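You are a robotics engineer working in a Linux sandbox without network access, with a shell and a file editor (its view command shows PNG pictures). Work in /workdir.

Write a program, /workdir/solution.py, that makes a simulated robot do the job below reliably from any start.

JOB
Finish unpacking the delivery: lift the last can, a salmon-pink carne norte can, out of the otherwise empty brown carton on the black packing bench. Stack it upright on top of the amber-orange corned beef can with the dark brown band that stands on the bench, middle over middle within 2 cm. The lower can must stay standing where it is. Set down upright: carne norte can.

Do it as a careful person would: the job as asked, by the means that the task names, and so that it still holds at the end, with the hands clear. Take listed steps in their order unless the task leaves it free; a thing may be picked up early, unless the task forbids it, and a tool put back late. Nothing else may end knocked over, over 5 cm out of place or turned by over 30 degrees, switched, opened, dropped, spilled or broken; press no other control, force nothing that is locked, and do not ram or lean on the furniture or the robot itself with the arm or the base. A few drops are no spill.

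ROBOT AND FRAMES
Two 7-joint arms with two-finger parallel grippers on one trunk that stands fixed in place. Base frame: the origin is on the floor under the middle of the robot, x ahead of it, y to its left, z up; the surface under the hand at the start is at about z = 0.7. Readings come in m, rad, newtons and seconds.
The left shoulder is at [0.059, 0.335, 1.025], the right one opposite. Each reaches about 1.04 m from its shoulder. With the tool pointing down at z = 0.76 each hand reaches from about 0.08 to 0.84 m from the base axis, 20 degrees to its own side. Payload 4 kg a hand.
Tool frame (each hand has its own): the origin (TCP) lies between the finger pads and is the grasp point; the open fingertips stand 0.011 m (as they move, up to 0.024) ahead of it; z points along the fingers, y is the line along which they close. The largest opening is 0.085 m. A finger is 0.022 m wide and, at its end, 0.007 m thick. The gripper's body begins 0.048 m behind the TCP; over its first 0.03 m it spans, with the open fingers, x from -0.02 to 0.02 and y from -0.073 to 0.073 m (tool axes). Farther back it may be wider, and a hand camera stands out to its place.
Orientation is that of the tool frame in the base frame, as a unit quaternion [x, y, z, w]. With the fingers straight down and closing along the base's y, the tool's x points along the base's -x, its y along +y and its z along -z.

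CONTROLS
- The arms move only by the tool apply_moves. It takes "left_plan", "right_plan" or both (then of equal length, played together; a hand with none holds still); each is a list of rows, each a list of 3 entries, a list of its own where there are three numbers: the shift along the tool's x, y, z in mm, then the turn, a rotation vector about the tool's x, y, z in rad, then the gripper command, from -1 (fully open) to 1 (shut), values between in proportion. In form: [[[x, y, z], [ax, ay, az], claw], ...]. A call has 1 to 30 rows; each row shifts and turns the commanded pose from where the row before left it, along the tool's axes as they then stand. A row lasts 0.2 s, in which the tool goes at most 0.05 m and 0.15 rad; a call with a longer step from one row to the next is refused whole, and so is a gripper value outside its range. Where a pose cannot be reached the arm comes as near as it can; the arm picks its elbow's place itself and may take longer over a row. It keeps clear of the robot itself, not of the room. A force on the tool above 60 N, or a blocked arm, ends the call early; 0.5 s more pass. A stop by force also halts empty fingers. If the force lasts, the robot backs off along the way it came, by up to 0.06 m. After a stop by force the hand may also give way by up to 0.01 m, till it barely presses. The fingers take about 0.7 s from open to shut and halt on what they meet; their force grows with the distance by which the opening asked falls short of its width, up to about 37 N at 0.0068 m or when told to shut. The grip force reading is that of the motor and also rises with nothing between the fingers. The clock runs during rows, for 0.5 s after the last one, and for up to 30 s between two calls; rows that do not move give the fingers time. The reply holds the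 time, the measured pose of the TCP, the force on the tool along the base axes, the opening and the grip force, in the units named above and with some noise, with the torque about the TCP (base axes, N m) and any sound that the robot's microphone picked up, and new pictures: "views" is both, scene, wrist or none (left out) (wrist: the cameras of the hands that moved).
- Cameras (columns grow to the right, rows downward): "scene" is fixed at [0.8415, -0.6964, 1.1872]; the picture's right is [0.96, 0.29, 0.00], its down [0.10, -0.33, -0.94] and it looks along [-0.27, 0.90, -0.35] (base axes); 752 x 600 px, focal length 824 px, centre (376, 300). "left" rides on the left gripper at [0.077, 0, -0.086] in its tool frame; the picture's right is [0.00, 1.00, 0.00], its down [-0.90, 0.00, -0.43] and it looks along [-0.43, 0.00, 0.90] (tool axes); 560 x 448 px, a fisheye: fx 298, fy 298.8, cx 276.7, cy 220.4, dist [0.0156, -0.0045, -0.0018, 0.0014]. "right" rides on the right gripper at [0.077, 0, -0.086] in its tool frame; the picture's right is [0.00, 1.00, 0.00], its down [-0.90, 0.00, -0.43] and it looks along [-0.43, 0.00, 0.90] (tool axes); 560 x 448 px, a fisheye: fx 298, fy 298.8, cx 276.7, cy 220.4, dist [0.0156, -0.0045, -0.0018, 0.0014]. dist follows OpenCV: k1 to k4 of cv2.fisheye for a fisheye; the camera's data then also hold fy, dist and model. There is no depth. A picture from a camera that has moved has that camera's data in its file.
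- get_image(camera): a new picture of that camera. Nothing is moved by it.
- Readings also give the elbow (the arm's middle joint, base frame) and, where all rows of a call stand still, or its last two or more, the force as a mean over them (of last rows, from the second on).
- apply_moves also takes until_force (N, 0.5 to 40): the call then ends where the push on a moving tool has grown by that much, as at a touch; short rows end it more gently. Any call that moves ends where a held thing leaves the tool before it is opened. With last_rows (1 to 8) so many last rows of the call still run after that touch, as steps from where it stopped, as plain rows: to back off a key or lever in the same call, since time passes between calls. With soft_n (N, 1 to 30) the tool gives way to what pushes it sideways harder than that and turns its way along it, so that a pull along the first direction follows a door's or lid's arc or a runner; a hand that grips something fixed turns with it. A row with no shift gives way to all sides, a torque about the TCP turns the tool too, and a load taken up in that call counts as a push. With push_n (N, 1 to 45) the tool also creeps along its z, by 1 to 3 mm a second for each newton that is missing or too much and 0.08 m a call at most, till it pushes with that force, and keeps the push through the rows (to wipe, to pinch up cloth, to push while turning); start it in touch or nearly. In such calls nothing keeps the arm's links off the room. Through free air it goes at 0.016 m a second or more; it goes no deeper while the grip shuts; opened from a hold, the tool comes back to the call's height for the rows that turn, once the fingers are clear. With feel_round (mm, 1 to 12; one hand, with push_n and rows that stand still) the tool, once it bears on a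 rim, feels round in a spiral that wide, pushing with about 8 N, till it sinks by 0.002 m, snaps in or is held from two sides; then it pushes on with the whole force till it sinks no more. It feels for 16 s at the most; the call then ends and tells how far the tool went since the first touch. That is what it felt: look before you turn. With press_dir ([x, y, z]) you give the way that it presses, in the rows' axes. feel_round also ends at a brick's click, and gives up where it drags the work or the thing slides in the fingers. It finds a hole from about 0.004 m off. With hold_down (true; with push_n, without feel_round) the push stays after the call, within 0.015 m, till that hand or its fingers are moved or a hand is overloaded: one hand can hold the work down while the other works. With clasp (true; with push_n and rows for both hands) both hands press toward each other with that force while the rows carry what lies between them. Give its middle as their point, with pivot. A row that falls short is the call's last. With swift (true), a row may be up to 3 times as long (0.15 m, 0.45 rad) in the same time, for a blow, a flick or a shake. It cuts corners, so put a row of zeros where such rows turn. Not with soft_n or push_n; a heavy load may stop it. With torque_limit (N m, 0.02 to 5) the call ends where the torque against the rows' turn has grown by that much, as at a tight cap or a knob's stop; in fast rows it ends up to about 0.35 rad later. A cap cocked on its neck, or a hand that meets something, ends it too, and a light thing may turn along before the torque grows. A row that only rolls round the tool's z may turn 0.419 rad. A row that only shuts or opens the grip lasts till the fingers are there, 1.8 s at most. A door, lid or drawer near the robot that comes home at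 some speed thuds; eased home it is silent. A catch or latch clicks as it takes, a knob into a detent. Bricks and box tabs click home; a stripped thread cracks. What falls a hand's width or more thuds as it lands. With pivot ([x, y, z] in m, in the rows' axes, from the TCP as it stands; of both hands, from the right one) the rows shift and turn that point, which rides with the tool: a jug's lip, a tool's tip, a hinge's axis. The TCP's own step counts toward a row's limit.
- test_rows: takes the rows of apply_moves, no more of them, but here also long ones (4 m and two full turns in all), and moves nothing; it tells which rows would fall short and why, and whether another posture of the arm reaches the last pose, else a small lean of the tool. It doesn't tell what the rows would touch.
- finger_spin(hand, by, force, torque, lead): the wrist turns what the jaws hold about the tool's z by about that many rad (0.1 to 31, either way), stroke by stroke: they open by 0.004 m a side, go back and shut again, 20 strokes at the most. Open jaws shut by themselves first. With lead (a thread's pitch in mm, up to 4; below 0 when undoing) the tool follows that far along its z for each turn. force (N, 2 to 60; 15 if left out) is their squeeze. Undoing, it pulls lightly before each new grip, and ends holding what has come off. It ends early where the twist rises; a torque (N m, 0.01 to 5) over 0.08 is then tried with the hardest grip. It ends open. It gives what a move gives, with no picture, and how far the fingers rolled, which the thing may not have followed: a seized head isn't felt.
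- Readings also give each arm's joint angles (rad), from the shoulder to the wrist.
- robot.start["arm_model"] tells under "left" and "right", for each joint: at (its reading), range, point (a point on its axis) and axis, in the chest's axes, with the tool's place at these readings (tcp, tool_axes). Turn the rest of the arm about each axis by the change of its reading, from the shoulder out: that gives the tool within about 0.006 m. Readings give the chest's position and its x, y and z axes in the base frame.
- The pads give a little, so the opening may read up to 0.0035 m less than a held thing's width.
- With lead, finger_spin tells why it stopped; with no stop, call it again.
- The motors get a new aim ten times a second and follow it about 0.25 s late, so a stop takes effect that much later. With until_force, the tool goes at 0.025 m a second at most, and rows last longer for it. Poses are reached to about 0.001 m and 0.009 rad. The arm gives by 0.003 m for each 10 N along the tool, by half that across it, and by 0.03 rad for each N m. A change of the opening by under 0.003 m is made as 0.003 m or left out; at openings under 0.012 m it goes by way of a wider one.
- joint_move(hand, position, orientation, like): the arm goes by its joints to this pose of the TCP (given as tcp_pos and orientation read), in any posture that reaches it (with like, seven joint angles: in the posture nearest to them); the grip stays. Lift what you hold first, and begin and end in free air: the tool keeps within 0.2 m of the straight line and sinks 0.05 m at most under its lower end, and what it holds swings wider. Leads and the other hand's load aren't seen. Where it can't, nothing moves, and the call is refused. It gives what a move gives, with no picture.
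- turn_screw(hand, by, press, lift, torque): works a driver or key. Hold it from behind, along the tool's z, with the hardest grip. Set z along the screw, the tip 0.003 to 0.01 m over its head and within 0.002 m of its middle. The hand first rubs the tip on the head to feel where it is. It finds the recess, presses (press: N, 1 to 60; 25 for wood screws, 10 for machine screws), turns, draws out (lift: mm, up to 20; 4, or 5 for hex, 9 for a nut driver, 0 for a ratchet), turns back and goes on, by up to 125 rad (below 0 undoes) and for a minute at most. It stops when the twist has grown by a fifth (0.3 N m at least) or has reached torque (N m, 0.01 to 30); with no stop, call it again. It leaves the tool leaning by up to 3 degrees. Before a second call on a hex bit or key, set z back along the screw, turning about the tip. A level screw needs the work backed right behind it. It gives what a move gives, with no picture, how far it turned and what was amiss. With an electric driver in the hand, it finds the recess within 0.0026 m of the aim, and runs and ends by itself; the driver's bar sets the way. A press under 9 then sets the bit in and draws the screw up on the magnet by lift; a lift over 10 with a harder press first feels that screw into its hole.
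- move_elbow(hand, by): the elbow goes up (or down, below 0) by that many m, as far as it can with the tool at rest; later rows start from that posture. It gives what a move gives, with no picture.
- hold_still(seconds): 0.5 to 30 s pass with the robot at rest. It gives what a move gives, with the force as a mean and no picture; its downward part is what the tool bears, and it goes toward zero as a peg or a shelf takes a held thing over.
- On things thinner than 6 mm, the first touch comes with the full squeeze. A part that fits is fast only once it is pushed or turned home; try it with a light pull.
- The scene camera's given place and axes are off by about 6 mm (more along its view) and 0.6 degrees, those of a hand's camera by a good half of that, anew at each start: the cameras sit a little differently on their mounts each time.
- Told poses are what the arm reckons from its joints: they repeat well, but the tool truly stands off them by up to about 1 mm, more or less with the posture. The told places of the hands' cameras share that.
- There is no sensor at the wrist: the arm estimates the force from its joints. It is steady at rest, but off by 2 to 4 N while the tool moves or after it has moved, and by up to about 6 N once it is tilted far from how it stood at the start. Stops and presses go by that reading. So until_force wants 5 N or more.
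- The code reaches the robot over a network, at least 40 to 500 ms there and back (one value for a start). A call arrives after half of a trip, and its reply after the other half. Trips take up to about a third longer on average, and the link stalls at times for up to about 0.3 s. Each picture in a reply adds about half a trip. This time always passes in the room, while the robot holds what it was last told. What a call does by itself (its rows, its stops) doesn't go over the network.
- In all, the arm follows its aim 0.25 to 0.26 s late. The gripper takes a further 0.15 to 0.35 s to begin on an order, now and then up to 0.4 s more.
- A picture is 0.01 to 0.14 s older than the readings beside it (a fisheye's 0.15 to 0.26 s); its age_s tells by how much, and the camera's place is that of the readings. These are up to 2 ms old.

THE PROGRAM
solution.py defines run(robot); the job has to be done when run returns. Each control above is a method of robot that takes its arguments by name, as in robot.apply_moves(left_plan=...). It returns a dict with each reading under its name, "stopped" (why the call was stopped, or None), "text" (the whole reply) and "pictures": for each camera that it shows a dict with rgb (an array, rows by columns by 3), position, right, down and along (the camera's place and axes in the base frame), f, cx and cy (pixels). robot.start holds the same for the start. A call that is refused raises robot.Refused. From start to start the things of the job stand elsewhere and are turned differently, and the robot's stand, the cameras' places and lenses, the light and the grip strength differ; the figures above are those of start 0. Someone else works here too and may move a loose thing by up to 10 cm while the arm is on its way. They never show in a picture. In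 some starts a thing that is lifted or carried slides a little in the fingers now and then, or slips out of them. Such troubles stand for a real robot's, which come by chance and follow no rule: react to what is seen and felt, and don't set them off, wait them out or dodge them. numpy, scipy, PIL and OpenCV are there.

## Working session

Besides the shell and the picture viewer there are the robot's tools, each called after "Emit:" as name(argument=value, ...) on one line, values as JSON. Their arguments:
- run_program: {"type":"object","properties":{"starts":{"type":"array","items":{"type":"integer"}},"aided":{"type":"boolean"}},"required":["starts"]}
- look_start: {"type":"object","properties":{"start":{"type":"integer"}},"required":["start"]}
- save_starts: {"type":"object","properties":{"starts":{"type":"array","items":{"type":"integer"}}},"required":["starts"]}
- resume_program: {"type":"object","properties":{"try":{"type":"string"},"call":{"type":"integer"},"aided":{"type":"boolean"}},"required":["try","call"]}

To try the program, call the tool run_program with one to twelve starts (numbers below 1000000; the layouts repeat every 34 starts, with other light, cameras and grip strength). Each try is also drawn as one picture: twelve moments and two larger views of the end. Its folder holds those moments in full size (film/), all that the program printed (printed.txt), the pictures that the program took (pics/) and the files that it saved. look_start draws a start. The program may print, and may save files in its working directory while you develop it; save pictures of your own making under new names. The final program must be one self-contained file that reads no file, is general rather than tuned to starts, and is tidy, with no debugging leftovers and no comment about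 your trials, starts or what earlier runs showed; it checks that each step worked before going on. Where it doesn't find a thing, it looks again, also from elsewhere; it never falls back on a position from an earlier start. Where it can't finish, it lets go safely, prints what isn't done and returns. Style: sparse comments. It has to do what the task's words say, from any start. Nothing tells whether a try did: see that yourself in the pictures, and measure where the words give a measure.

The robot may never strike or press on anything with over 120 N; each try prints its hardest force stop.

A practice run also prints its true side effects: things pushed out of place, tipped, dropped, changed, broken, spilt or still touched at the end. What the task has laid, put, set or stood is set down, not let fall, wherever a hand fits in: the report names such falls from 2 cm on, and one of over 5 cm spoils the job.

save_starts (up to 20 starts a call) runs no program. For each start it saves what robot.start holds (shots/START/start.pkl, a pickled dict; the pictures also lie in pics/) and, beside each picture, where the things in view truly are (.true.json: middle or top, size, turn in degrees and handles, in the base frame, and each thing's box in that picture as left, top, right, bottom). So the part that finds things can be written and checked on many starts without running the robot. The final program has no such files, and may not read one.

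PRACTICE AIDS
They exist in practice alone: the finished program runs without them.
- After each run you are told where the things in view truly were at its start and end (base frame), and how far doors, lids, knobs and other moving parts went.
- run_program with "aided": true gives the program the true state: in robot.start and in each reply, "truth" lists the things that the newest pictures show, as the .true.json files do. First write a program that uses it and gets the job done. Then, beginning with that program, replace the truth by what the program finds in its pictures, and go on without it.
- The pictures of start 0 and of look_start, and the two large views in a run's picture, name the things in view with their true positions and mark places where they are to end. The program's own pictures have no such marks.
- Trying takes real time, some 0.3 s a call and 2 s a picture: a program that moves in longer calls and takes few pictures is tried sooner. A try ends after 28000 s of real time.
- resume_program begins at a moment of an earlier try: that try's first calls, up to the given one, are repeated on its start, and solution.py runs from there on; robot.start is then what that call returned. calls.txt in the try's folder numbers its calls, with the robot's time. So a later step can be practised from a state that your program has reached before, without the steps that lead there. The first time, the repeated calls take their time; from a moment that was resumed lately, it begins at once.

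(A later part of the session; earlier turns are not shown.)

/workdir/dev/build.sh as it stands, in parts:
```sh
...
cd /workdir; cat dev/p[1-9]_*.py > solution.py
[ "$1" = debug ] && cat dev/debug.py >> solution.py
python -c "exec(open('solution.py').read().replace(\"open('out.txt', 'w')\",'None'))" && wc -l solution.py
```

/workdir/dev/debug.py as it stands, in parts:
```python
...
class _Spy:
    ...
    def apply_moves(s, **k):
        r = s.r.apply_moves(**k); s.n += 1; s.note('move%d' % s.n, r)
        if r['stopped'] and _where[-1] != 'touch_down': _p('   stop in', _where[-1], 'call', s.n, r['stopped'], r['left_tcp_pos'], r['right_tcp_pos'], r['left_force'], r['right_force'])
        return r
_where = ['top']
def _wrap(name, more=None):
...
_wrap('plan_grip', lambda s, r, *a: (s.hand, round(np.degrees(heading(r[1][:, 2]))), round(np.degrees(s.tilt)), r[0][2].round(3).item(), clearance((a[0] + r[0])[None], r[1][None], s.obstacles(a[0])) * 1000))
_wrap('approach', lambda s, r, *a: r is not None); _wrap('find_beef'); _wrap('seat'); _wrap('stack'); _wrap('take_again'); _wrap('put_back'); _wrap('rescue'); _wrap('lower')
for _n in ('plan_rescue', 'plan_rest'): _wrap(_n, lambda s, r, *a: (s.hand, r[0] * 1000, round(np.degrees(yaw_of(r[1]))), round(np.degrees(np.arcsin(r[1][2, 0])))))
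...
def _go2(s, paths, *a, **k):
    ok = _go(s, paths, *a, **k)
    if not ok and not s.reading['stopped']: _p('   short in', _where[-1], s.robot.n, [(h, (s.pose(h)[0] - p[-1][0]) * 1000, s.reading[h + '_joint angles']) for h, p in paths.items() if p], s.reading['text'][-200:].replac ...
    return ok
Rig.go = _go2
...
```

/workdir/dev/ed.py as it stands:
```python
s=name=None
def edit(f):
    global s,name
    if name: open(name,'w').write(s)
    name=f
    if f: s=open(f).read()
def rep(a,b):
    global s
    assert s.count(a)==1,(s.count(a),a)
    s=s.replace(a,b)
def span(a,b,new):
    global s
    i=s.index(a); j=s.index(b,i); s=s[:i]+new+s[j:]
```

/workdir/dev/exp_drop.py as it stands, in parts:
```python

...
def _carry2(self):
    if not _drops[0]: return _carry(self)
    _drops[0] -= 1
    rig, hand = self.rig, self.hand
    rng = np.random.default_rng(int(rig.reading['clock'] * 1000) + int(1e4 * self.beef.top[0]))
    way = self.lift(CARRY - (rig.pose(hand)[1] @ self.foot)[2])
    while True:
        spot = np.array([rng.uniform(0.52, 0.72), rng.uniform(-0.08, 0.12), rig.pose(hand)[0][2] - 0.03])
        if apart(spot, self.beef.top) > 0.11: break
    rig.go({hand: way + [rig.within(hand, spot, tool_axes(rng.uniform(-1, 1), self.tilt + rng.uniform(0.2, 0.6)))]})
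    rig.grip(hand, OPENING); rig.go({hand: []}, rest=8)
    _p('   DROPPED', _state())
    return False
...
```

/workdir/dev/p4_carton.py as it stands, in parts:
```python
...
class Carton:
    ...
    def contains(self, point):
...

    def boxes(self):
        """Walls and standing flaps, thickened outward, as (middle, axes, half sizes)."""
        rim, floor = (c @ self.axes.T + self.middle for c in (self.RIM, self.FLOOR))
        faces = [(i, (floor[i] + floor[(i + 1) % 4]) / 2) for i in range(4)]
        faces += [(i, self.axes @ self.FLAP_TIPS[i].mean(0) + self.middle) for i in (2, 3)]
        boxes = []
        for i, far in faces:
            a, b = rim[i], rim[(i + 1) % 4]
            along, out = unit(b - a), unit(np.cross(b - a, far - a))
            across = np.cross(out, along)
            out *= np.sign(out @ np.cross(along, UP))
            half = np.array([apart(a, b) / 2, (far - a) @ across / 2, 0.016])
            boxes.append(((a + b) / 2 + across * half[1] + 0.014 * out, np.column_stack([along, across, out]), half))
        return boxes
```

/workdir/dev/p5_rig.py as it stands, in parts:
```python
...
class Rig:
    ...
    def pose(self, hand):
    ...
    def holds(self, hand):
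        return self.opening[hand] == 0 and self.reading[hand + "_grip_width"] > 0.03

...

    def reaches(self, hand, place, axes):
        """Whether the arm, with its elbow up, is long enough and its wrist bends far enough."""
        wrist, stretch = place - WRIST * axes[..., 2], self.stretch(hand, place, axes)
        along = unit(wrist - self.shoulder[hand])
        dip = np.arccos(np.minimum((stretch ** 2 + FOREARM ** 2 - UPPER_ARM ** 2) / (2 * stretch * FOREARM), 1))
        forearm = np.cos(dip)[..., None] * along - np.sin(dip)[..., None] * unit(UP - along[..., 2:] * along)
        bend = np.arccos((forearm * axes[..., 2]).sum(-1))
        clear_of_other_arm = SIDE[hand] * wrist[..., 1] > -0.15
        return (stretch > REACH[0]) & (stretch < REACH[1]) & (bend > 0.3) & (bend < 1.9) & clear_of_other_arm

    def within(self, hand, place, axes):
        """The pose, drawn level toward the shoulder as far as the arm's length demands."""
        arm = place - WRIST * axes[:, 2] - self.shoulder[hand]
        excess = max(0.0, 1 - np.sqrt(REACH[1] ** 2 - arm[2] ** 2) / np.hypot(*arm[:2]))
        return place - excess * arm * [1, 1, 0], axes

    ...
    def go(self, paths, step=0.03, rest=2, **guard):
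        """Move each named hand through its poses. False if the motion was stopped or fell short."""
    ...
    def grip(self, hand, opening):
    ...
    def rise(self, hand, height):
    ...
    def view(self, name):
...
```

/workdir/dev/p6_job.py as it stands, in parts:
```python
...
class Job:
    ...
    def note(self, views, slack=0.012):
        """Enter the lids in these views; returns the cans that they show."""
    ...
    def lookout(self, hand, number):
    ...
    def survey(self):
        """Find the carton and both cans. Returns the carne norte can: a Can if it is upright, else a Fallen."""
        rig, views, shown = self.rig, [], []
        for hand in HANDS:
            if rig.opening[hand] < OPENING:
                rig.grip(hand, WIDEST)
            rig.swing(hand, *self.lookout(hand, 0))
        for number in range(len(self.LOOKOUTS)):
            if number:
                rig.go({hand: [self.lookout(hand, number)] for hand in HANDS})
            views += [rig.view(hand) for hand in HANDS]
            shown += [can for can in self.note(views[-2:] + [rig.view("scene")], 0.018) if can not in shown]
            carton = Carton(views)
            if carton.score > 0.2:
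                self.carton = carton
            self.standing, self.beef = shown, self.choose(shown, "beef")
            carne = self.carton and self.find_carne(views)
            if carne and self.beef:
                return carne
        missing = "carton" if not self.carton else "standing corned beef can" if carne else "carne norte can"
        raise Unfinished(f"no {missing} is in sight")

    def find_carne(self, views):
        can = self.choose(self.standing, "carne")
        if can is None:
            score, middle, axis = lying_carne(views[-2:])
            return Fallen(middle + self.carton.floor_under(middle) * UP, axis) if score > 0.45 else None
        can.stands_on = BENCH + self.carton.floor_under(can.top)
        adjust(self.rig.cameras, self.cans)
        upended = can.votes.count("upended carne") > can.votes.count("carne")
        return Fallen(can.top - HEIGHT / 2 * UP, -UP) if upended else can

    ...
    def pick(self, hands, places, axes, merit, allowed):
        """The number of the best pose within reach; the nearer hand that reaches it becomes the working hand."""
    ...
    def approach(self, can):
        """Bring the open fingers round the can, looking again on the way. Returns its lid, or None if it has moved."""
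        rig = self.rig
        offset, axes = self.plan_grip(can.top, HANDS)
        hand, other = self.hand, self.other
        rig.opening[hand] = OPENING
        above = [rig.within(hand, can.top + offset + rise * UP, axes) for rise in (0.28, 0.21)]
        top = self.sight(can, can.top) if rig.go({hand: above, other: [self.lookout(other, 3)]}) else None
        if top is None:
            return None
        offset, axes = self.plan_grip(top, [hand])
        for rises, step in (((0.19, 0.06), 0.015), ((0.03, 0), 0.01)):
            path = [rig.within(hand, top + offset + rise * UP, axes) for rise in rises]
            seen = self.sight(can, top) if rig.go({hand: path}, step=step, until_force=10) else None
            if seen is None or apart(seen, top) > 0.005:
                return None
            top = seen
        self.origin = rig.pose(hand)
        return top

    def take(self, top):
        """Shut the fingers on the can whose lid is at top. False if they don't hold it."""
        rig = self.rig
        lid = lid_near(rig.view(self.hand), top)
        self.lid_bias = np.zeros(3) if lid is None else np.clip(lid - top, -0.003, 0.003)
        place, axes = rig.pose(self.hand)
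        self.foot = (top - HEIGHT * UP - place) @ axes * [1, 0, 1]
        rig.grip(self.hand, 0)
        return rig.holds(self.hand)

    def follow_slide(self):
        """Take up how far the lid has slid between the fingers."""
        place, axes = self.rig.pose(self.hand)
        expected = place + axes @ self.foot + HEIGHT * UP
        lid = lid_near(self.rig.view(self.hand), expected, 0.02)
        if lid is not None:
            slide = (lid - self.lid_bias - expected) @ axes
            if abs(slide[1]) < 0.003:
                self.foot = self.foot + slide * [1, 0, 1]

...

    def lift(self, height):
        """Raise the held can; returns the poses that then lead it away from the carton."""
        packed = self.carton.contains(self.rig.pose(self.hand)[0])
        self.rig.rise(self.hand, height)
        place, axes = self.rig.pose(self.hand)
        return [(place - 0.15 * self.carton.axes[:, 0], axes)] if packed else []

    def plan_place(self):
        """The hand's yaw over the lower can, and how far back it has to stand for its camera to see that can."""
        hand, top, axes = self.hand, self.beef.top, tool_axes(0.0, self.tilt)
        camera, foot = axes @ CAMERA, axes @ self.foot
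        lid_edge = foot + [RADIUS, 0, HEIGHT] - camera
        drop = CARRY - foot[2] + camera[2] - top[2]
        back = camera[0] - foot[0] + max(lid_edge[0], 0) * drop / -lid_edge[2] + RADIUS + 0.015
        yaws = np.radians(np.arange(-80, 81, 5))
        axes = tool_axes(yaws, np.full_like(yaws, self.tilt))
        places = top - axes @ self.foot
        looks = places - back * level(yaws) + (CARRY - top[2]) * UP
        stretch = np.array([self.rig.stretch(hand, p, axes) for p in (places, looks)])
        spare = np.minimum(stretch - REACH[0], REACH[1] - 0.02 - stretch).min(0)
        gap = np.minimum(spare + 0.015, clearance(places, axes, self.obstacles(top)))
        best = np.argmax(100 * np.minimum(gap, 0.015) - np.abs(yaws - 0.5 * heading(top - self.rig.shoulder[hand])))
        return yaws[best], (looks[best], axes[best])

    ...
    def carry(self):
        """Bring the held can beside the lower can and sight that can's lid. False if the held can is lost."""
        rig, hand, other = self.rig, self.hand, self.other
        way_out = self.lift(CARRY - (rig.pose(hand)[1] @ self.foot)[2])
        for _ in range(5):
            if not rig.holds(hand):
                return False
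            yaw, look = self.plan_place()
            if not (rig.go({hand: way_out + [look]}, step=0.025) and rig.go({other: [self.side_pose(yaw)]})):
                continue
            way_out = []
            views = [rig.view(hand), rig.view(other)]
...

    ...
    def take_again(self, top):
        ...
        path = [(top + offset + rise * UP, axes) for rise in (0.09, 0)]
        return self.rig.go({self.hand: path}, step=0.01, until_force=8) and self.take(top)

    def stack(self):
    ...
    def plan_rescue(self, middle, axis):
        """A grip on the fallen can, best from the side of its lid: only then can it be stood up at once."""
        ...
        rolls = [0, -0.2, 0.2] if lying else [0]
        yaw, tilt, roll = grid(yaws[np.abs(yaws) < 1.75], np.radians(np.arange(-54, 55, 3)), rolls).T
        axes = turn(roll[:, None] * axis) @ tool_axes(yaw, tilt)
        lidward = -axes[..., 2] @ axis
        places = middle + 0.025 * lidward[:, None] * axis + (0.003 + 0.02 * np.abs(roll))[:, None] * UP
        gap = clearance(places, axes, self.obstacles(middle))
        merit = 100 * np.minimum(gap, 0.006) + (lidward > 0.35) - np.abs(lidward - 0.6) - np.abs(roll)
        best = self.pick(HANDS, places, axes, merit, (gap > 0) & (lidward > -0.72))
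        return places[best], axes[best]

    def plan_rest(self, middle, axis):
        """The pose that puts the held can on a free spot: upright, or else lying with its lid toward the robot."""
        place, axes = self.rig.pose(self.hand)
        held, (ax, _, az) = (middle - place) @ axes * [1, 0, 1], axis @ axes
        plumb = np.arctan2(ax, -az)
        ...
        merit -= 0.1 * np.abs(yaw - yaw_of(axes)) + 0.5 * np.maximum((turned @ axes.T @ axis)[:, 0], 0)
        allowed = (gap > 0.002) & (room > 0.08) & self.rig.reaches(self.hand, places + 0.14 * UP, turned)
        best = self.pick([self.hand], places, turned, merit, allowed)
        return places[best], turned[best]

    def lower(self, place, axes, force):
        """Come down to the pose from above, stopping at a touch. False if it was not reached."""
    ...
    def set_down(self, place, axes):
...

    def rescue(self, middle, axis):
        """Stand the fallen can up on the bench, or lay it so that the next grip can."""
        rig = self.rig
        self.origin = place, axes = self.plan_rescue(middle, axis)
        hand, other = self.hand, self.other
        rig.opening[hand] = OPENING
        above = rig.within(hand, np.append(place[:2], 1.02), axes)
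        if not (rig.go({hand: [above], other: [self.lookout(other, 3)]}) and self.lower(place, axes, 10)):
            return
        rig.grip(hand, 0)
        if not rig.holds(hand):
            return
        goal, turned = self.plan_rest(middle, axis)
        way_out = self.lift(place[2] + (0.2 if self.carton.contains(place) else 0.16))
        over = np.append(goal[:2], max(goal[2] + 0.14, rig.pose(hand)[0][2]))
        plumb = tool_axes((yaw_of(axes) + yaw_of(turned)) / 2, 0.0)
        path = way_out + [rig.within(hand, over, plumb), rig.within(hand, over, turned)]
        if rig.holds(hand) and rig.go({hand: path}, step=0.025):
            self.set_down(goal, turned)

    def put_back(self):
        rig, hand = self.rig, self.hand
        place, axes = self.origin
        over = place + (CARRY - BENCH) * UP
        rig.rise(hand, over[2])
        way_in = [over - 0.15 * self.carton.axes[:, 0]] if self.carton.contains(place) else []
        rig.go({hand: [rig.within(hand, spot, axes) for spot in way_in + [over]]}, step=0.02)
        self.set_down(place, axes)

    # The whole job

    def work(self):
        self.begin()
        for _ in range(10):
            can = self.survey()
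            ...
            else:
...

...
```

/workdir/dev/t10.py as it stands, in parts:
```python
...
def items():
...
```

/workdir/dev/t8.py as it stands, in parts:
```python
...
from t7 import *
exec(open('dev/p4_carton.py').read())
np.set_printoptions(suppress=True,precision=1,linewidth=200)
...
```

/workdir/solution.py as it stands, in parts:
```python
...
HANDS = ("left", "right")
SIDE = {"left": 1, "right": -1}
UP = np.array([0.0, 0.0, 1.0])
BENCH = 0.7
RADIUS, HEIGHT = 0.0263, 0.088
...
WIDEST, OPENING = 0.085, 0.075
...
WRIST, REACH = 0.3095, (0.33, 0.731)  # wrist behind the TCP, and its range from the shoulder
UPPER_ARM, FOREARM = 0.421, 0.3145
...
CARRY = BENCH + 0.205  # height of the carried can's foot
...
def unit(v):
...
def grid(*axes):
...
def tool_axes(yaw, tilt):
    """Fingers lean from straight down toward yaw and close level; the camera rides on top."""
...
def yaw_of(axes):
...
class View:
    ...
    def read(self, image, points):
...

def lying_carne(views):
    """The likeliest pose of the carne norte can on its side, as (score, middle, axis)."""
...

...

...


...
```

```bash
cd /workdir; python - <<'E'
exec(open('dev/ed.py').read())
edit('dev/p4_carton.py')
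rep('''    def boxes(self):''','''    def way_from_flap(self, middle, axis):
        """The shift that brings a can on the bench out from under the front flap."""
        x, y, _ = (middle - self.middle) @ self.axes
        if x > 0 or abs(y) > 0.2 or self.contains(middle):
            return np.zeros(3)
        along, tips = abs(axis @ self.axes[:, 0]), self.FLAP_TIPS[0][::-1]
        under = x + along * HEIGHT / 2 + np.sqrt(1 - along ** 2) * RADIUS - np.interp(y, tips[:, 1], tips[:, 0])
        return -max(under + 0.012, 0) * self.axes[:, 0]

    def boxes(self):''')
edit('dev/p5_rig.py')
rep('''self.opening[hand] == 0 and self.reading[hand + "_grip_width"] > 0.03''','''self.opening[hand] == 0 and self.reading[hand + "_grip_width"] > 0.04 and self.reading[hand + "_grasp_force"] > 8''')
rep('''        return self.opening[hand] == 0 and self.reading[hand + "_grip_width"] > 0.04 and self.reading[hand + "_grasp_force"] > 8
''','''        width, force = self.reading[hand + "_grip_width"], self.reading[hand + "_grasp_force"]
        return self.opening[hand] == 0 and width > 0.04 and force > 8
''')
span('    def reaches','    def within','''    def wrist_bend(self, hand, place, axes):
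        """The angle between the tool and the forearm, with the elbow up."""
        along, stretch = unit(place - WRIST * axes[..., 2] - self.shoulder[hand]), self.stretch(hand, place, axes)
        dip = np.arccos(np.minimum((stretch ** 2 + FOREARM ** 2 - UPPER_ARM ** 2) / (2 * stretch * FOREARM), 1))
        forearm = np.cos(dip)[..., None] * along - np.sin(dip)[..., None] * unit(UP - along[..., 2:] * along)
        return np.arccos((forearm * axes[..., 2]).sum(-1))

    def reaches(self, hand, place, axes):
        """Whether the arm can come down to these poses without crossing far to the other arm's side."""
        stretch = self.stretch(hand, place, axes)
        bend = np.array([self.wrist_bend(hand, place + rise * UP, axes) for rise in (0, 0.18)])
        own_side = SIDE[hand] * (place - WRIST * axes[..., 2])[..., 1] > -0.15
        return (stretch > REACH[0]) & (stretch < REACH[1]) & ((bend > 0.3) & (bend < 1.95)).all(0) & own_side

''')
edit('dev/p6_job.py')
rep('''            views += [rig.view(hand) for hand in HANDS]
            shown += [can for can in self.note(views[-2:] + [rig.view("scene")], 0.018) if can not in shown]
''','''            latest = [rig.view(name) for name in rig.cameras]
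            views += latest[:2]
            shown += [can for can in self.note(latest, 0.018) if can not in shown]
''')
rep("self.find_carne(views)","self.find_carne(latest)")
rep("lying_carne(views[-2:])","lying_carne(views)")
rep("if score > 0.45 else None","if score > 0.55 else None")
rep('''        self.origin = rig.pose(hand)
        return top
''','''        return top

    def grasp(self, middle, axis):
        """Shut the fingers on the can and draw it from under the carton's flap. False if they don't hold it."""
        rig, hand = self.rig, self.hand
        place, axes = rig.pose(hand)
        rig.grip(hand, 0)
        shift = self.carton.way_from_flap(middle, axis)
        self.origin = place + shift, axes
        if shift.any() and rig.holds(hand):
            path = [(place + way + 0.004 * UP, axes) for way in (0, shift)]
            return rig.go({hand: path}, step=0.005, until_force=10) and rig.holds(hand)
        return rig.holds(hand)
''')
rep('''        """Shut the fingers on the can whose lid is at top. False if they don't hold it."""''','''        """Grasp the can whose lid is at top, and note how it sits in the fingers."""''')
rep('''        rig.grip(self.hand, 0)
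        return rig.holds(self.hand)
''','''        return self.grasp(top - HEIGHT / 2 * UP, UP)
''')
rep('''        return self.rig.go({self.hand: path}, step=0.01, until_force=8) and self.take(top)
''','''        origin = self.origin
        taken = self.rig.go({self.hand: path}, step=0.01, until_force=8) and self.take(top)
        self.origin = origin
        return taken
''')
span('    def lift(','    def plan_place','''    def lift(self, height):
        """Raise the held can; returns the poses that then lead it away from the carton, or None if that fails."""
        rig, hand = self.rig, self.hand
        packed = self.carton.contains(rig.pose(hand)[0])
        if not (rig.rise(hand, height) and rig.holds(hand)):
            return None
        place, axes = rig.pose(hand)
        return [(place - 0.15 * self.carton.axes[:, 0], axes)] if packed else []

''')
rep('''            if not rig.holds(hand):
                return False
            yaw, look''','''            if way_out is None or not rig.holds(hand):
                return False
            yaw, look''')
rep('''        yaw, tilt, roll = grid(yaws[np.abs(yaws) < 1.75], np.radians(np.arange(-54, 55, 3)), rolls).T
''','''        tilts, shifts = np.radians(np.arange(-54, 55, 3)), [-0.025, -0.015, 0, 0.015, 0.025]
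        yaw, tilt, roll, shift = grid(yaws[np.abs(yaws) < 1.75], tilts, rolls, shifts).T
''')
rep('''        places = middle + 0.025 * lidward[:, None] * axis + (0.003 + 0.02 * np.abs(roll))[:, None] * UP
''','''        places = middle + shift[:, None] * axis + (0.003 + 0.02 * np.abs(roll))[:, None] * UP
''')
rep('''        best = self.pick(HANDS, places, axes, merit, (gap > 0) & (lidward > -0.72))
''','''        spare = (shift - 0.025 * lidward) * np.sign(lidward)
        best = self.pick(HANDS, places, axes, merit - 10 * np.abs(spare), (gap > 0) & (lidward > -0.72) & (spare > -0.01))
''')
rep('''        allowed = (gap > 0.002) & (room > 0.08) & self.rig.reaches(self.hand, places + 0.14 * UP, turned)
        best = self.pick([self.hand], places, turned, merit, allowed)
''','''        best = self.pick([self.hand], places, turned, merit, (gap > 0.002) & (room > 0.08))
''')
span('    def rescue(','    # The whole job','''    def rescue(self, middle, axis):
        """Stand the fallen can up on the bench, or lay it so that the next grip can."""
        rig = self.rig
        place, axes = self.plan_rescue(middle, axis)
        hand, other = self.hand, self.other
        rig.opening[hand] = OPENING
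        above = rig.within(hand, np.append(place[:2], 1.02), tool_axes(yaw_of(axes), 0.0))
        if not (rig.go({hand: [above], other: [self.lookout(other, 3)]})
                and self.lower(place, axes, 10) and self.grasp(middle, axis)):
            return
        goal, turned = self.plan_rest(middle, axis, place, axes)
        way_out = self.lift(place[2] + (0.2 if self.carton.contains(place) else 0.14))
        over = np.append(goal[:2], rig.pose(hand)[0][2])
        halfway = tool_axes((yaw_of(axes) + yaw_of(turned)) / 2, 0.0)
        path = [rig.within(hand, over, halfway), rig.within(hand, np.append(goal[:2], BENCH + 0.18), turned)]
        if way_out is not None and rig.go({hand: way_out + path}, step=0.025) and rig.holds(hand):
            self.set_down(goal, turned)

    def put_back(self):
        """Set the held can down where it was taken or, if the way there is barred, where it is."""
        rig, hand = self.rig, self.hand
        place, axes = self.origin
        over = place + (CARRY - BENCH) * UP
        entering = self.carton.contains(place) and not self.carton.contains(rig.pose(hand)[0])
        path = [rig.within(hand, spot, axes) for spot in [over - 0.15 * self.carton.axes[:, 0]] * entering + [over]]
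        if not (rig.rise(hand, over[2]) and rig.go({hand: path}, step=0.02)):
            place, axes = np.append(rig.pose(hand)[0][:2], place[2]), rig.pose(hand)[1]
        if rig.holds(hand):
            self.set_down(place, axes)

''')
rep('''    def plan_rest(self, middle, axis):''','''    def plan_rest(self, middle, axis, place, axes):''')
rep('''        place, axes = self.rig.pose(self.hand)
        held, (ax''','''        held, (ax''')
rep("for _ in range(10):","for _ in range(15):")
edit('dev/debug.py')
rep("'call', s.n, r['stopped'], r['left_tcp_pos'], r['right_tcp_pos'], r['left_force'], r['right_force'])","'call', s.n, r['stopped'][11:70], [(r[h + '_tcp_pos'], r[h + '_force']) for h in HANDS if h in r['stopped'][:40]])")
rep("if r['stopped'] and _where[-1] != 'touch_down':","if r['stopped'] and _where[-1] != 'touch_down' and not (_where[-1] == 'lower' and k.get('until_force') == 6 and 'force' in r['stopped'][:50]):")
rep("(h, (s.pose(h)[0] - p[-1][0]) * 1000, s.reading[h + '_joint angles']) for h, p in paths.items() if p], s.reading['text'][-200:].replace('\\n', ' '))","(h, (1000 * (s.pose(h)[0] - p[-1][0])).round().tolist(), np.round(s.reading[h + '_joint angles'], 2).tolist()) for h, p in paths.items() if p])")
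rep("; _wrap('lower')","; _wrap('lower')") 
edit('dev/exp_drop.py')
rep("    while True:","    if way is None: return False\n    while True:")
rep("rng.uniform(0.52, 0.72), rng.uniform(-0.08, 0.12), rig.pose(hand)[0][2] - 0.03])","rng.uniform(0.52, 0.7), rng.uniform(-0.08, 0.1), rig.pose(hand)[0][2]])")
rep("    rig.go({hand: way + [rig.within(hand, spot, tool_axes(rng.uniform(-1, 1), self.tilt + rng.uniform(0.2, 0.6)))]})","    if not rig.go({hand: way + [rig.within(hand, spot, tool_axes(rng.uniform(-1, 1), self.tilt + rng.uniform(-0.3, 0.4)))]}): return False")
edit(None)
E
cat > dev/rep2.sh <<'E'
#!/bin/sh
cd /workdir; for d in runs/$1_*; do echo "== $d"; grep -v -E "plan_grip|approach True|follow_slide|seat True|hook_in True|stack |lower |rescue None|touch_down|take True|carry True|line_up True|s survey \[" $d/out.txt | sed -e 's/\[\[0\..*|/|/' -e 's/  */ /g' -e 's/ b \[.*//' | cut -c1-${2:-170}; done
E
chmod +x dev/rep2.sh; dev/build.sh debug; cat dev/exp_drop.py >> solution.py;  awk 'length>120{print FILENAME": "FNR": "length}' dev/p*.py
```

```text
1132 solution.py
dev/p6_job.py: 401: 122
```

Emit:
run_program(starts=[15,23,24,26], aided=true)

```text
start 15: the program ran to its end; ended at 203 s after 77 calls; force stops 0; side effects: can top tipped; can top was dropped, not set down; picture: runs/014_start15/film.png
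truly, at the start (base frame, m): carne norte can middle [0.883, 0.008, 0.748], turned -90.0 degrees; corned beef can middle [0.641, 0.03, 0.744], turned 85.0 degrees; tomato sardine can middle [0.56, -0.13, 0.744], turned -90.0 degrees; corn chip bag middle [0.698, 0.395, 0.887], turned 101.0 degrees; corn chip bag middle [0.696, 0.405, 0.846], turned 90.0 degrees; cheese puff bag middle [0.681, 0.488, 0.877], turned -97.0 degrees; snack carton right flap middle [0.762, 0.256, 0.843], turned to 184.0 degrees (shut 0.0, open 130.0); can carton front flap middle [0.744, 0.0, 0.833], turned to 252.0 degrees (shut 0.0, open 130.0); cracker bag middle [0.713, 0.42, 0.813], turned -76.0 degrees; snack carton front flap middle [0.616, 0.493, 0.792], turned to 250.0 degrees (shut 0.0, open 130.0); can carton left flap middle [0.838, 0.198, 0.904], turned to 118.0 degrees (shut 0.0, open 130.0); can carton right flap middle [0.867, -0.183, 0.838], turned to 232.0 degrees (shut 0.0, open 130.0); choco bite bag middle [0.714, 0.353, 0.751], turned -82.0 degrees; choco bite bag middle [0.843, 0.355, 0.876], turned -107.0 degrees; wafer bag middle [0.684, 0.594, 0.896], turned -101.0 degrees; cheese puff bag middle [0.815, 0.396, 0.846], turned 85.0 degrees
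truly, at the end (base frame, m): carne norte can middle [0.631, -0.022, 0.727], turned 78.0 degrees; corned beef can middle [0.641, 0.03, 0.744], turned 86.0 degrees; can carton left flap middle [0.838, 0.198, 0.904], turned to 118.0 degrees (shut 0.0, open 130.0); snack carton right flap middle [0.762, 0.256, 0.843], turned to 184.0 degrees (shut 0.0, open 130.0); corn chip bag middle [0.698, 0.395, 0.887], turned 101.0 degrees; corn chip bag middle [0.696, 0.405, 0.846], turned 90.0 degrees; choco bite bag middle [0.843, 0.355, 0.876], turned -107.0 degrees; can carton right flap middle [0.867, -0.183, 0.838], turned to 232.0 degrees (shut 0.0, open 130.0); can carton front flap middle [0.744, 0.0, 0.833], turned to 252.0 degrees (shut 0.0, open 130.0); cheese puff bag middle [0.815, 0.396, 0.846], turned 85.0 degrees; cheese puff bag middle [0.681, 0.488, 0.877], turned -97.0 degrees; cracker bag middle [0.713, 0.42, 0.813], turned -76.0 degrees; tomato sardine can middle [0.563, -0.132, 0.744], turned -95.0 degrees; choco bite bag middle [0.824, 0.467, 0.912], turned 128.0 degrees; large tuna can middle [1.018, 0.187, 1.037], turned -24.0 degrees; mackerel can middle [1.018, 0.243, 1.03], turned -42.0 degrees
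truly, parts that move: snack carton right flap turns from 0 (shut) to 130 (open) degrees: 184 at the start, 184 to 184 on the way, 184 at the end; can carton front flap turns from 0 (shut) to 130 (open) degrees: 252 at the start, 252 to 252 on the way, 252 at the end; snack carton front flap turns from 0 (shut) to 130 (open) degrees: 250 at the start, 250 to 250 on the way, 250 at the end; can carton left flap turns from 0 (shut) to 130 (open) degrees: 118 at the start, 118 to 118 on the way, 118 at the end; can carton right flap turns from 0 (shut) to 130 (open) degrees: 232 at the start, 232 to 232 on the way, 232 at the end; can carton back flap turns from 0 (shut) to 130 (open) degrees: 106 at the start, 106 to 106 on the way, 106 at the end
solution.py:492: RuntimeWarning: invalid value encountered in arccos
  dip = np.arccos(np.minimum((stretch ** 2 + FOREARM ** 2 - UPPER_ARM ** 2) / (2 * stretch * FOREARM), 1))
Not done: the carne norte can is not stacked, as no hand can get at it.

start 23: the program ran to its end; ended at 224 s after 81 calls; force stops 0; side effects: can top tipped; can top was dropped, not set down; picture: runs/014_start23/film.png
truly, at the start (base frame, m): carne norte can middle [0.883, -0.142, 0.748], turned -90.0 degrees; corned beef can middle [0.501, 0.078, 0.744], turned 29.0 degrees; corn chip bag middle [0.698, 0.245, 0.887], turned 101.0 degrees; corn chip bag middle [0.696, 0.255, 0.846], turned 90.0 degrees; cheese puff bag middle [0.681, 0.338, 0.877], turned -97.0 degrees; snack carton front flap middle [0.616, 0.343, 0.792], turned to 250.0 degrees (shut 0.0, open 130.0); cracker bag middle [0.713, 0.27, 0.813], turned -76.0 degrees; snack carton right flap middle [0.762, 0.106, 0.843], turned to 184.0 degrees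 (shut 0.0, open 130.0); choco bite bag middle [0.714, 0.203, 0.751], turned -82.0 degrees; wafer bag middle [0.684, 0.444, 0.896], turned -101.0 degrees; mackerel can middle [0.515, 0.39, 0.744], turned -71.0 degrees; tomato sardine can middle [0.56, -0.28, 0.744], turned -90.0 degrees; cheese puff bag middle [0.815, 0.246, 0.846], turned 85.0 degrees; choco bite bag middle [0.824, 0.317, 0.912], turned 128.0 degrees; choco bite bag middle [0.843, 0.205, 0.876], turned -107.0 degrees; can carton left flap middle [0.838, 0.048, 0.904], turned to 118.0 degrees (shut 0.0, open 130.0)
truly, at the end (base frame, m): carne norte can middle [0.788, 0.056, 0.726], turned 132.0 degrees; corned beef can middle [0.499, 0.081, 0.744], turned 25.0 degrees; wafer bag middle [0.684, 0.444, 0.896], turned -101.0 degrees; cheese puff bag middle [0.681, 0.338, 0.877], turned -97.0 degrees; milk candy bag middle [0.699, 0.452, 0.863], turned -14.0 degrees; corn chip bag middle [0.699, 0.245, 0.887], turned 101.0 degrees; snack carton front flap middle [0.616, 0.343, 0.792], turned to 250.0 degrees (shut 0.0, open 130.0); corn chip bag middle [0.696, 0.255, 0.846], turned 90.0 degrees; mackerel can middle [0.515, 0.39, 0.744], turned -71.0 degrees; choco bite bag middle [0.824, 0.318, 0.912], turned 128.0 degrees; cracker bag middle [0.713, 0.271, 0.813], turned -76.0 degrees; tomato sardine can middle [0.56, -0.28, 0.744], turned -90.0 degrees; prawn cracker bag middle [0.841, 0.471, 0.868], turned 34.0 degrees; choco bite bag middle [0.84, 0.334, 0.856], turned 88.0 degrees; corn chip bag middle [0.829, 0.407, 0.833], turned -78.0 degrees; cheese puff bag middle [0.815, 0.246, 0.846], turned 85.0 degrees
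truly, parts that move: snack carton front flap turns from 0 (shut) to 130 (open) degrees: 250 at the start, 250 to 250 on the way, 250 at the end; snack carton right flap turns from 0 (shut) to 130 (open) degrees: 184 at the start, 184 to 184 on the way, 184 at the end; can carton left flap turns from 0 (shut) to 130 (open) degrees: 118 at the start, 118 to 118 on the way, 118 at the end; can carton front flap turns from 0 (shut) to 130 (open) degrees: 252 at the start, 252 to 258 on the way, 258 at the end; can carton back flap turns from 0 (shut) to 130 (open) degrees: 106 at the start, 99.5 to 106 on the way, 99.5 at the end; can carton right flap turns from 0 (shut) to 130 (open) degrees: 232 at the start, 232 to 232 on the way, 232 at the end
Not done: the carne norte can is not stacked, as no carne norte can is in sight.

start 24: the program ran to its end; ended at 242 s after 96 calls; force stops 0; side effects: can top tipped; can top on the floor; can top was dropped, not set down; picture: runs/014_start24/film.png
truly, at the start (base frame, m): carne norte can middle [0.883, -0.042, 0.748], turned -90.0 degrees; corned beef can middle [0.469, 0.023, 0.744], turned 96.0 degrees; tomato sardine can middle [0.56, -0.18, 0.744], turned -90.0 degrees; corn chip bag middle [0.698, 0.345, 0.887], turned 101.0 degrees; corn chip bag middle [0.696, 0.355, 0.846], turned 90.0 degrees; cheese puff bag middle [0.681, 0.438, 0.877], turned -97.0 degrees; can carton front flap middle [0.744, -0.05, 0.833], turned to 252.0 degrees (shut 0.0, open 130.0); snack carton right flap middle [0.762, 0.206, 0.843], turned to 184.0 degrees (shut 0.0, open 130.0); snack carton front flap middle [0.616, 0.443, 0.792], turned to 250.0 degrees (shut 0.0, open 130.0); cracker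 bag middle [0.713, 0.37, 0.813], turned -76.0 degrees; wafer bag middle [0.684, 0.544, 0.896], turned -101.0 degrees; choco bite bag middle [0.714, 0.303, 0.751], turned -82.0 degrees; can carton left flap middle [0.838, 0.148, 0.904], turned to 118.0 degrees (shut 0.0, open 130.0); can carton right flap middle [0.867, -0.233, 0.838], turned to 232.0 degrees (shut 0.0, open 130.0); mackerel can middle [0.515, 0.49, 0.744], turned -71.0 degrees; choco bite bag middle [0.824, 0.417, 0.912], turned 128.0 degrees
truly, at the end (base frame, m): carne norte can middle [0.904, -0.535, 0.027], turned 30.0 degrees; corned beef can middle [0.469, 0.023, 0.744], turned 96.0 degrees; cheese puff bag middle [0.681, 0.438, 0.877], turned -97.0 degrees; corn chip bag middle [0.698, 0.345, 0.887], turned 101.0 degrees; wafer bag middle [0.684, 0.544, 0.896], turned -101.0 degrees; corn chip bag middle [0.696, 0.355, 0.846], turned 90.0 degrees; snack carton front flap middle [0.616, 0.443, 0.792], turned to 250.0 degrees (shut 0.0, open 130.0); milk candy bag middle [0.699, 0.552, 0.863], turned -14.0 degrees; cracker bag middle [0.713, 0.37, 0.813], turned -76.0 degrees; choco bite bag middle [0.824, 0.417, 0.912], turned 128.0 degrees; mackerel can middle [0.515, 0.49, 0.744], turned -71.0 degrees; prawn cracker bag middle [0.716, 0.535, 0.803], turned 104.0 degrees; cheese puff bag middle [0.815, 0.346, 0.846], turned 85.0 degrees; snack carton right flap middle [0.762, 0.206, 0.843], turned to 184.0 degrees (shut 0.0, open 130.0); choco bite bag middle [0.84, 0.434, 0.856], turned 88.0 degrees; choco bite bag middle [0.843, 0.305, 0.876], turned -107.0 degrees
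truly, parts that move: can carton front flap turns from 0 (shut) to 130 (open) degrees: 252 at the start, 252 to 258 on the way, 258 at the end; snack carton right flap turns from 0 (shut) to 130 (open) degrees: 184 at the start, 184 to 184 on the way, 184 at the end; snack carton front flap turns from 0 (shut) to 130 (open) degrees: 250 at the start, 250 to 250 on the way, 250 at the end; can carton left flap turns from 0 (shut) to 130 (open) degrees: 118 at the start, 118 to 118 on the way, 118 at the end; can carton right flap turns from 0 (shut) to 130 (open) degrees: 232 at the start, 232 to 232 on the way, 232 at the end; can carton back flap turns from 0 (shut) to 130 (open) degrees: 106 at the start, 100.1 to 106 on the way, 100.1 at the end
Not done: the carne norte can is not stacked, as no carne norte can is in sight.

start 26: the program ran to its end; ended at 524 s after 185 calls; force stops 0; side effects: snack carton right flap was changed; can top was dropped, not set down; picture: runs/014_start26/film.png
truly, at the start (base frame, m): carne norte can middle [0.883, -0.092, 0.748], turned -90.0 degrees; corned beef can middle [0.637, 0.072, 0.744], turned -13.0 degrees; tomato sardine can middle [0.56, -0.23, 0.744], turned -90.0 degrees; can carton front flap middle [0.744, -0.1, 0.833], turned to 252.0 degrees (shut 0.0, open 130.0); corn chip bag middle [0.698, 0.295, 0.887], turned 101.0 degrees; corn chip bag middle [0.696, 0.305, 0.846], turned 90.0 degrees; cheese puff bag middle [0.681, 0.388, 0.877], turned -97.0 degrees; snack carton right flap middle [0.762, 0.156, 0.843], turned to 184.0 degrees (shut 0.0, open 130.0); snack carton front flap middle [0.616, 0.393, 0.792], turned to 250.0 degrees (shut 0.0, open 130.0); cracker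 bag middle [0.713, 0.32, 0.813], turned -76.0 degrees; can carton right flap middle [0.867, -0.283, 0.838], turned to 232.0 degrees (shut 0.0, open 130.0); mackerel can middle [0.515, 0.44, 0.744], turned -71.0 degrees; choco bite bag middle [0.714, 0.253, 0.751], turned -82.0 degrees
truly, at the end (base frame, m): carne norte can middle [0.635, 0.073, 0.828], turned -110.0 degrees; corned beef can middle [0.636, 0.072, 0.744], turned -13.0 degrees; snack carton right flap middle [0.761, 0.162, 0.862], turned to 164.9 degrees (shut 0.0, open 130.0); can carton left flap middle [0.838, 0.098, 0.904], turned to 118.0 degrees (shut 0.0, open 130.0); can carton front flap middle [0.744, -0.1, 0.833], turned to 252.0 degrees (shut 0.0, open 130.0); corn chip bag middle [0.699, 0.297, 0.887], turned 100.0 degrees; corn chip bag middle [0.696, 0.309, 0.845], turned 89.0 degrees; tomato sardine can middle [0.56, -0.23, 0.744], turned -90.0 degrees; choco bite bag middle [0.843, 0.258, 0.876], turned -107.0 degrees; choco bite bag middle [0.713, 0.257, 0.751], turned -83.0 degrees; cracker bag middle [0.713, 0.325, 0.813], turned -77.0 degrees; cheese puff bag middle [0.815, 0.299, 0.845], turned 85.0 degrees; cheese puff bag middle [0.681, 0.392, 0.877], turned -98.0 degrees; can carton back flap middle [0.944, -0.071, 0.916], turned to 106.0 degrees (shut 0.0, open 130.0); corn chip bag middle [0.822, 0.27, 0.779], turned -95.0 degrees; choco bite bag middle [0.824, 0.37, 0.911], turned 128.0 degrees
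truly, parts that move: can carton front flap turns from 0 (shut) to 130 (open) degrees: 252 at the start, 252 to 252 on the way, 252 at the end; snack carton right flap turns from 0 (shut) to 130 (open) degrees: 184 at the start, 164.9 to 188.8 on the way, 164.9 at the end; snack carton front flap turns from 0 (shut) to 130 (open) degrees: 250 at the start, 250 to 250 on the way, 250 at the end; can carton right flap turns from 0 (shut) to 130 (open) degrees: 232 at the start, 232 to 232 on the way, 232 at the end; can carton left flap turns from 0 (shut) to 130 (open) degrees: 118 at the start, 118 to 118 on the way, 118 at the end; can carton back flap turns from 0 (shut) to 130 (open) degrees: 106 at the start, 106 to 106 on the way, 106 at the end
solution.py:492: RuntimeWarning: invalid value encountered in arccos
  dip = np.arccos(np.minimum((stretch ** 2 + FOREARM ** 2 - UPPER_ARM ** 2) / (2 * stretch * FOREARM), 1))
Done: the carne norte can stands on the corned beef can.
```

```bash
cd /workdir; ls; ls dev; wc -l dev/p*.py; cat dev/build.sh; ls tries 2>/dev/null | tail -30
```

```text
dev
pics
runs
shots
solution.py
start0
aided1.py
build.sh
cal.pkl
cam.py
data.py
debug.py
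ed.py
exp_drop.py
exp_hook.py
geom.py
head.py
joints.py
kin.py
labels.pkl
lying_a.pkl
m0.png
m1.png
m2.png
mont.py
mont2.py
old_p6.txt
p1_base.py
p2_view.py
p3_cans.py
p4_carton.py
p5_rig.py
p6_job.py
rep.sh
rep2.sh
show.py
sol_before_exp.py
summ.py
summ2.py
t1.py
t10.py
t11.py
t12.py
t13.py
t14.py
t15.py
t16.py
t17.py
t18.py
t2.py
t3.py
t4.py
t5.py
t6.py
t7.py
t8.py
t9.py
trace.py
   94 dev/p1_base.py
  147 dev/p2_view.py
  126 dev/p3_cans.py
   97 dev/p4_carton.py
  106 dev/p5_rig.py
  492 dev/p6_job.py
 1062 total
#!/bin/sh
cd /workdir; cat dev/p[1-9]_*.py > solution.py
[ "$1" = debug ] && cat dev/debug.py >> solution.py
python -c "exec(open('solution.py').read().replace(\"open('out.txt', 'w')\",'None'))" && wc -l solution.py
```

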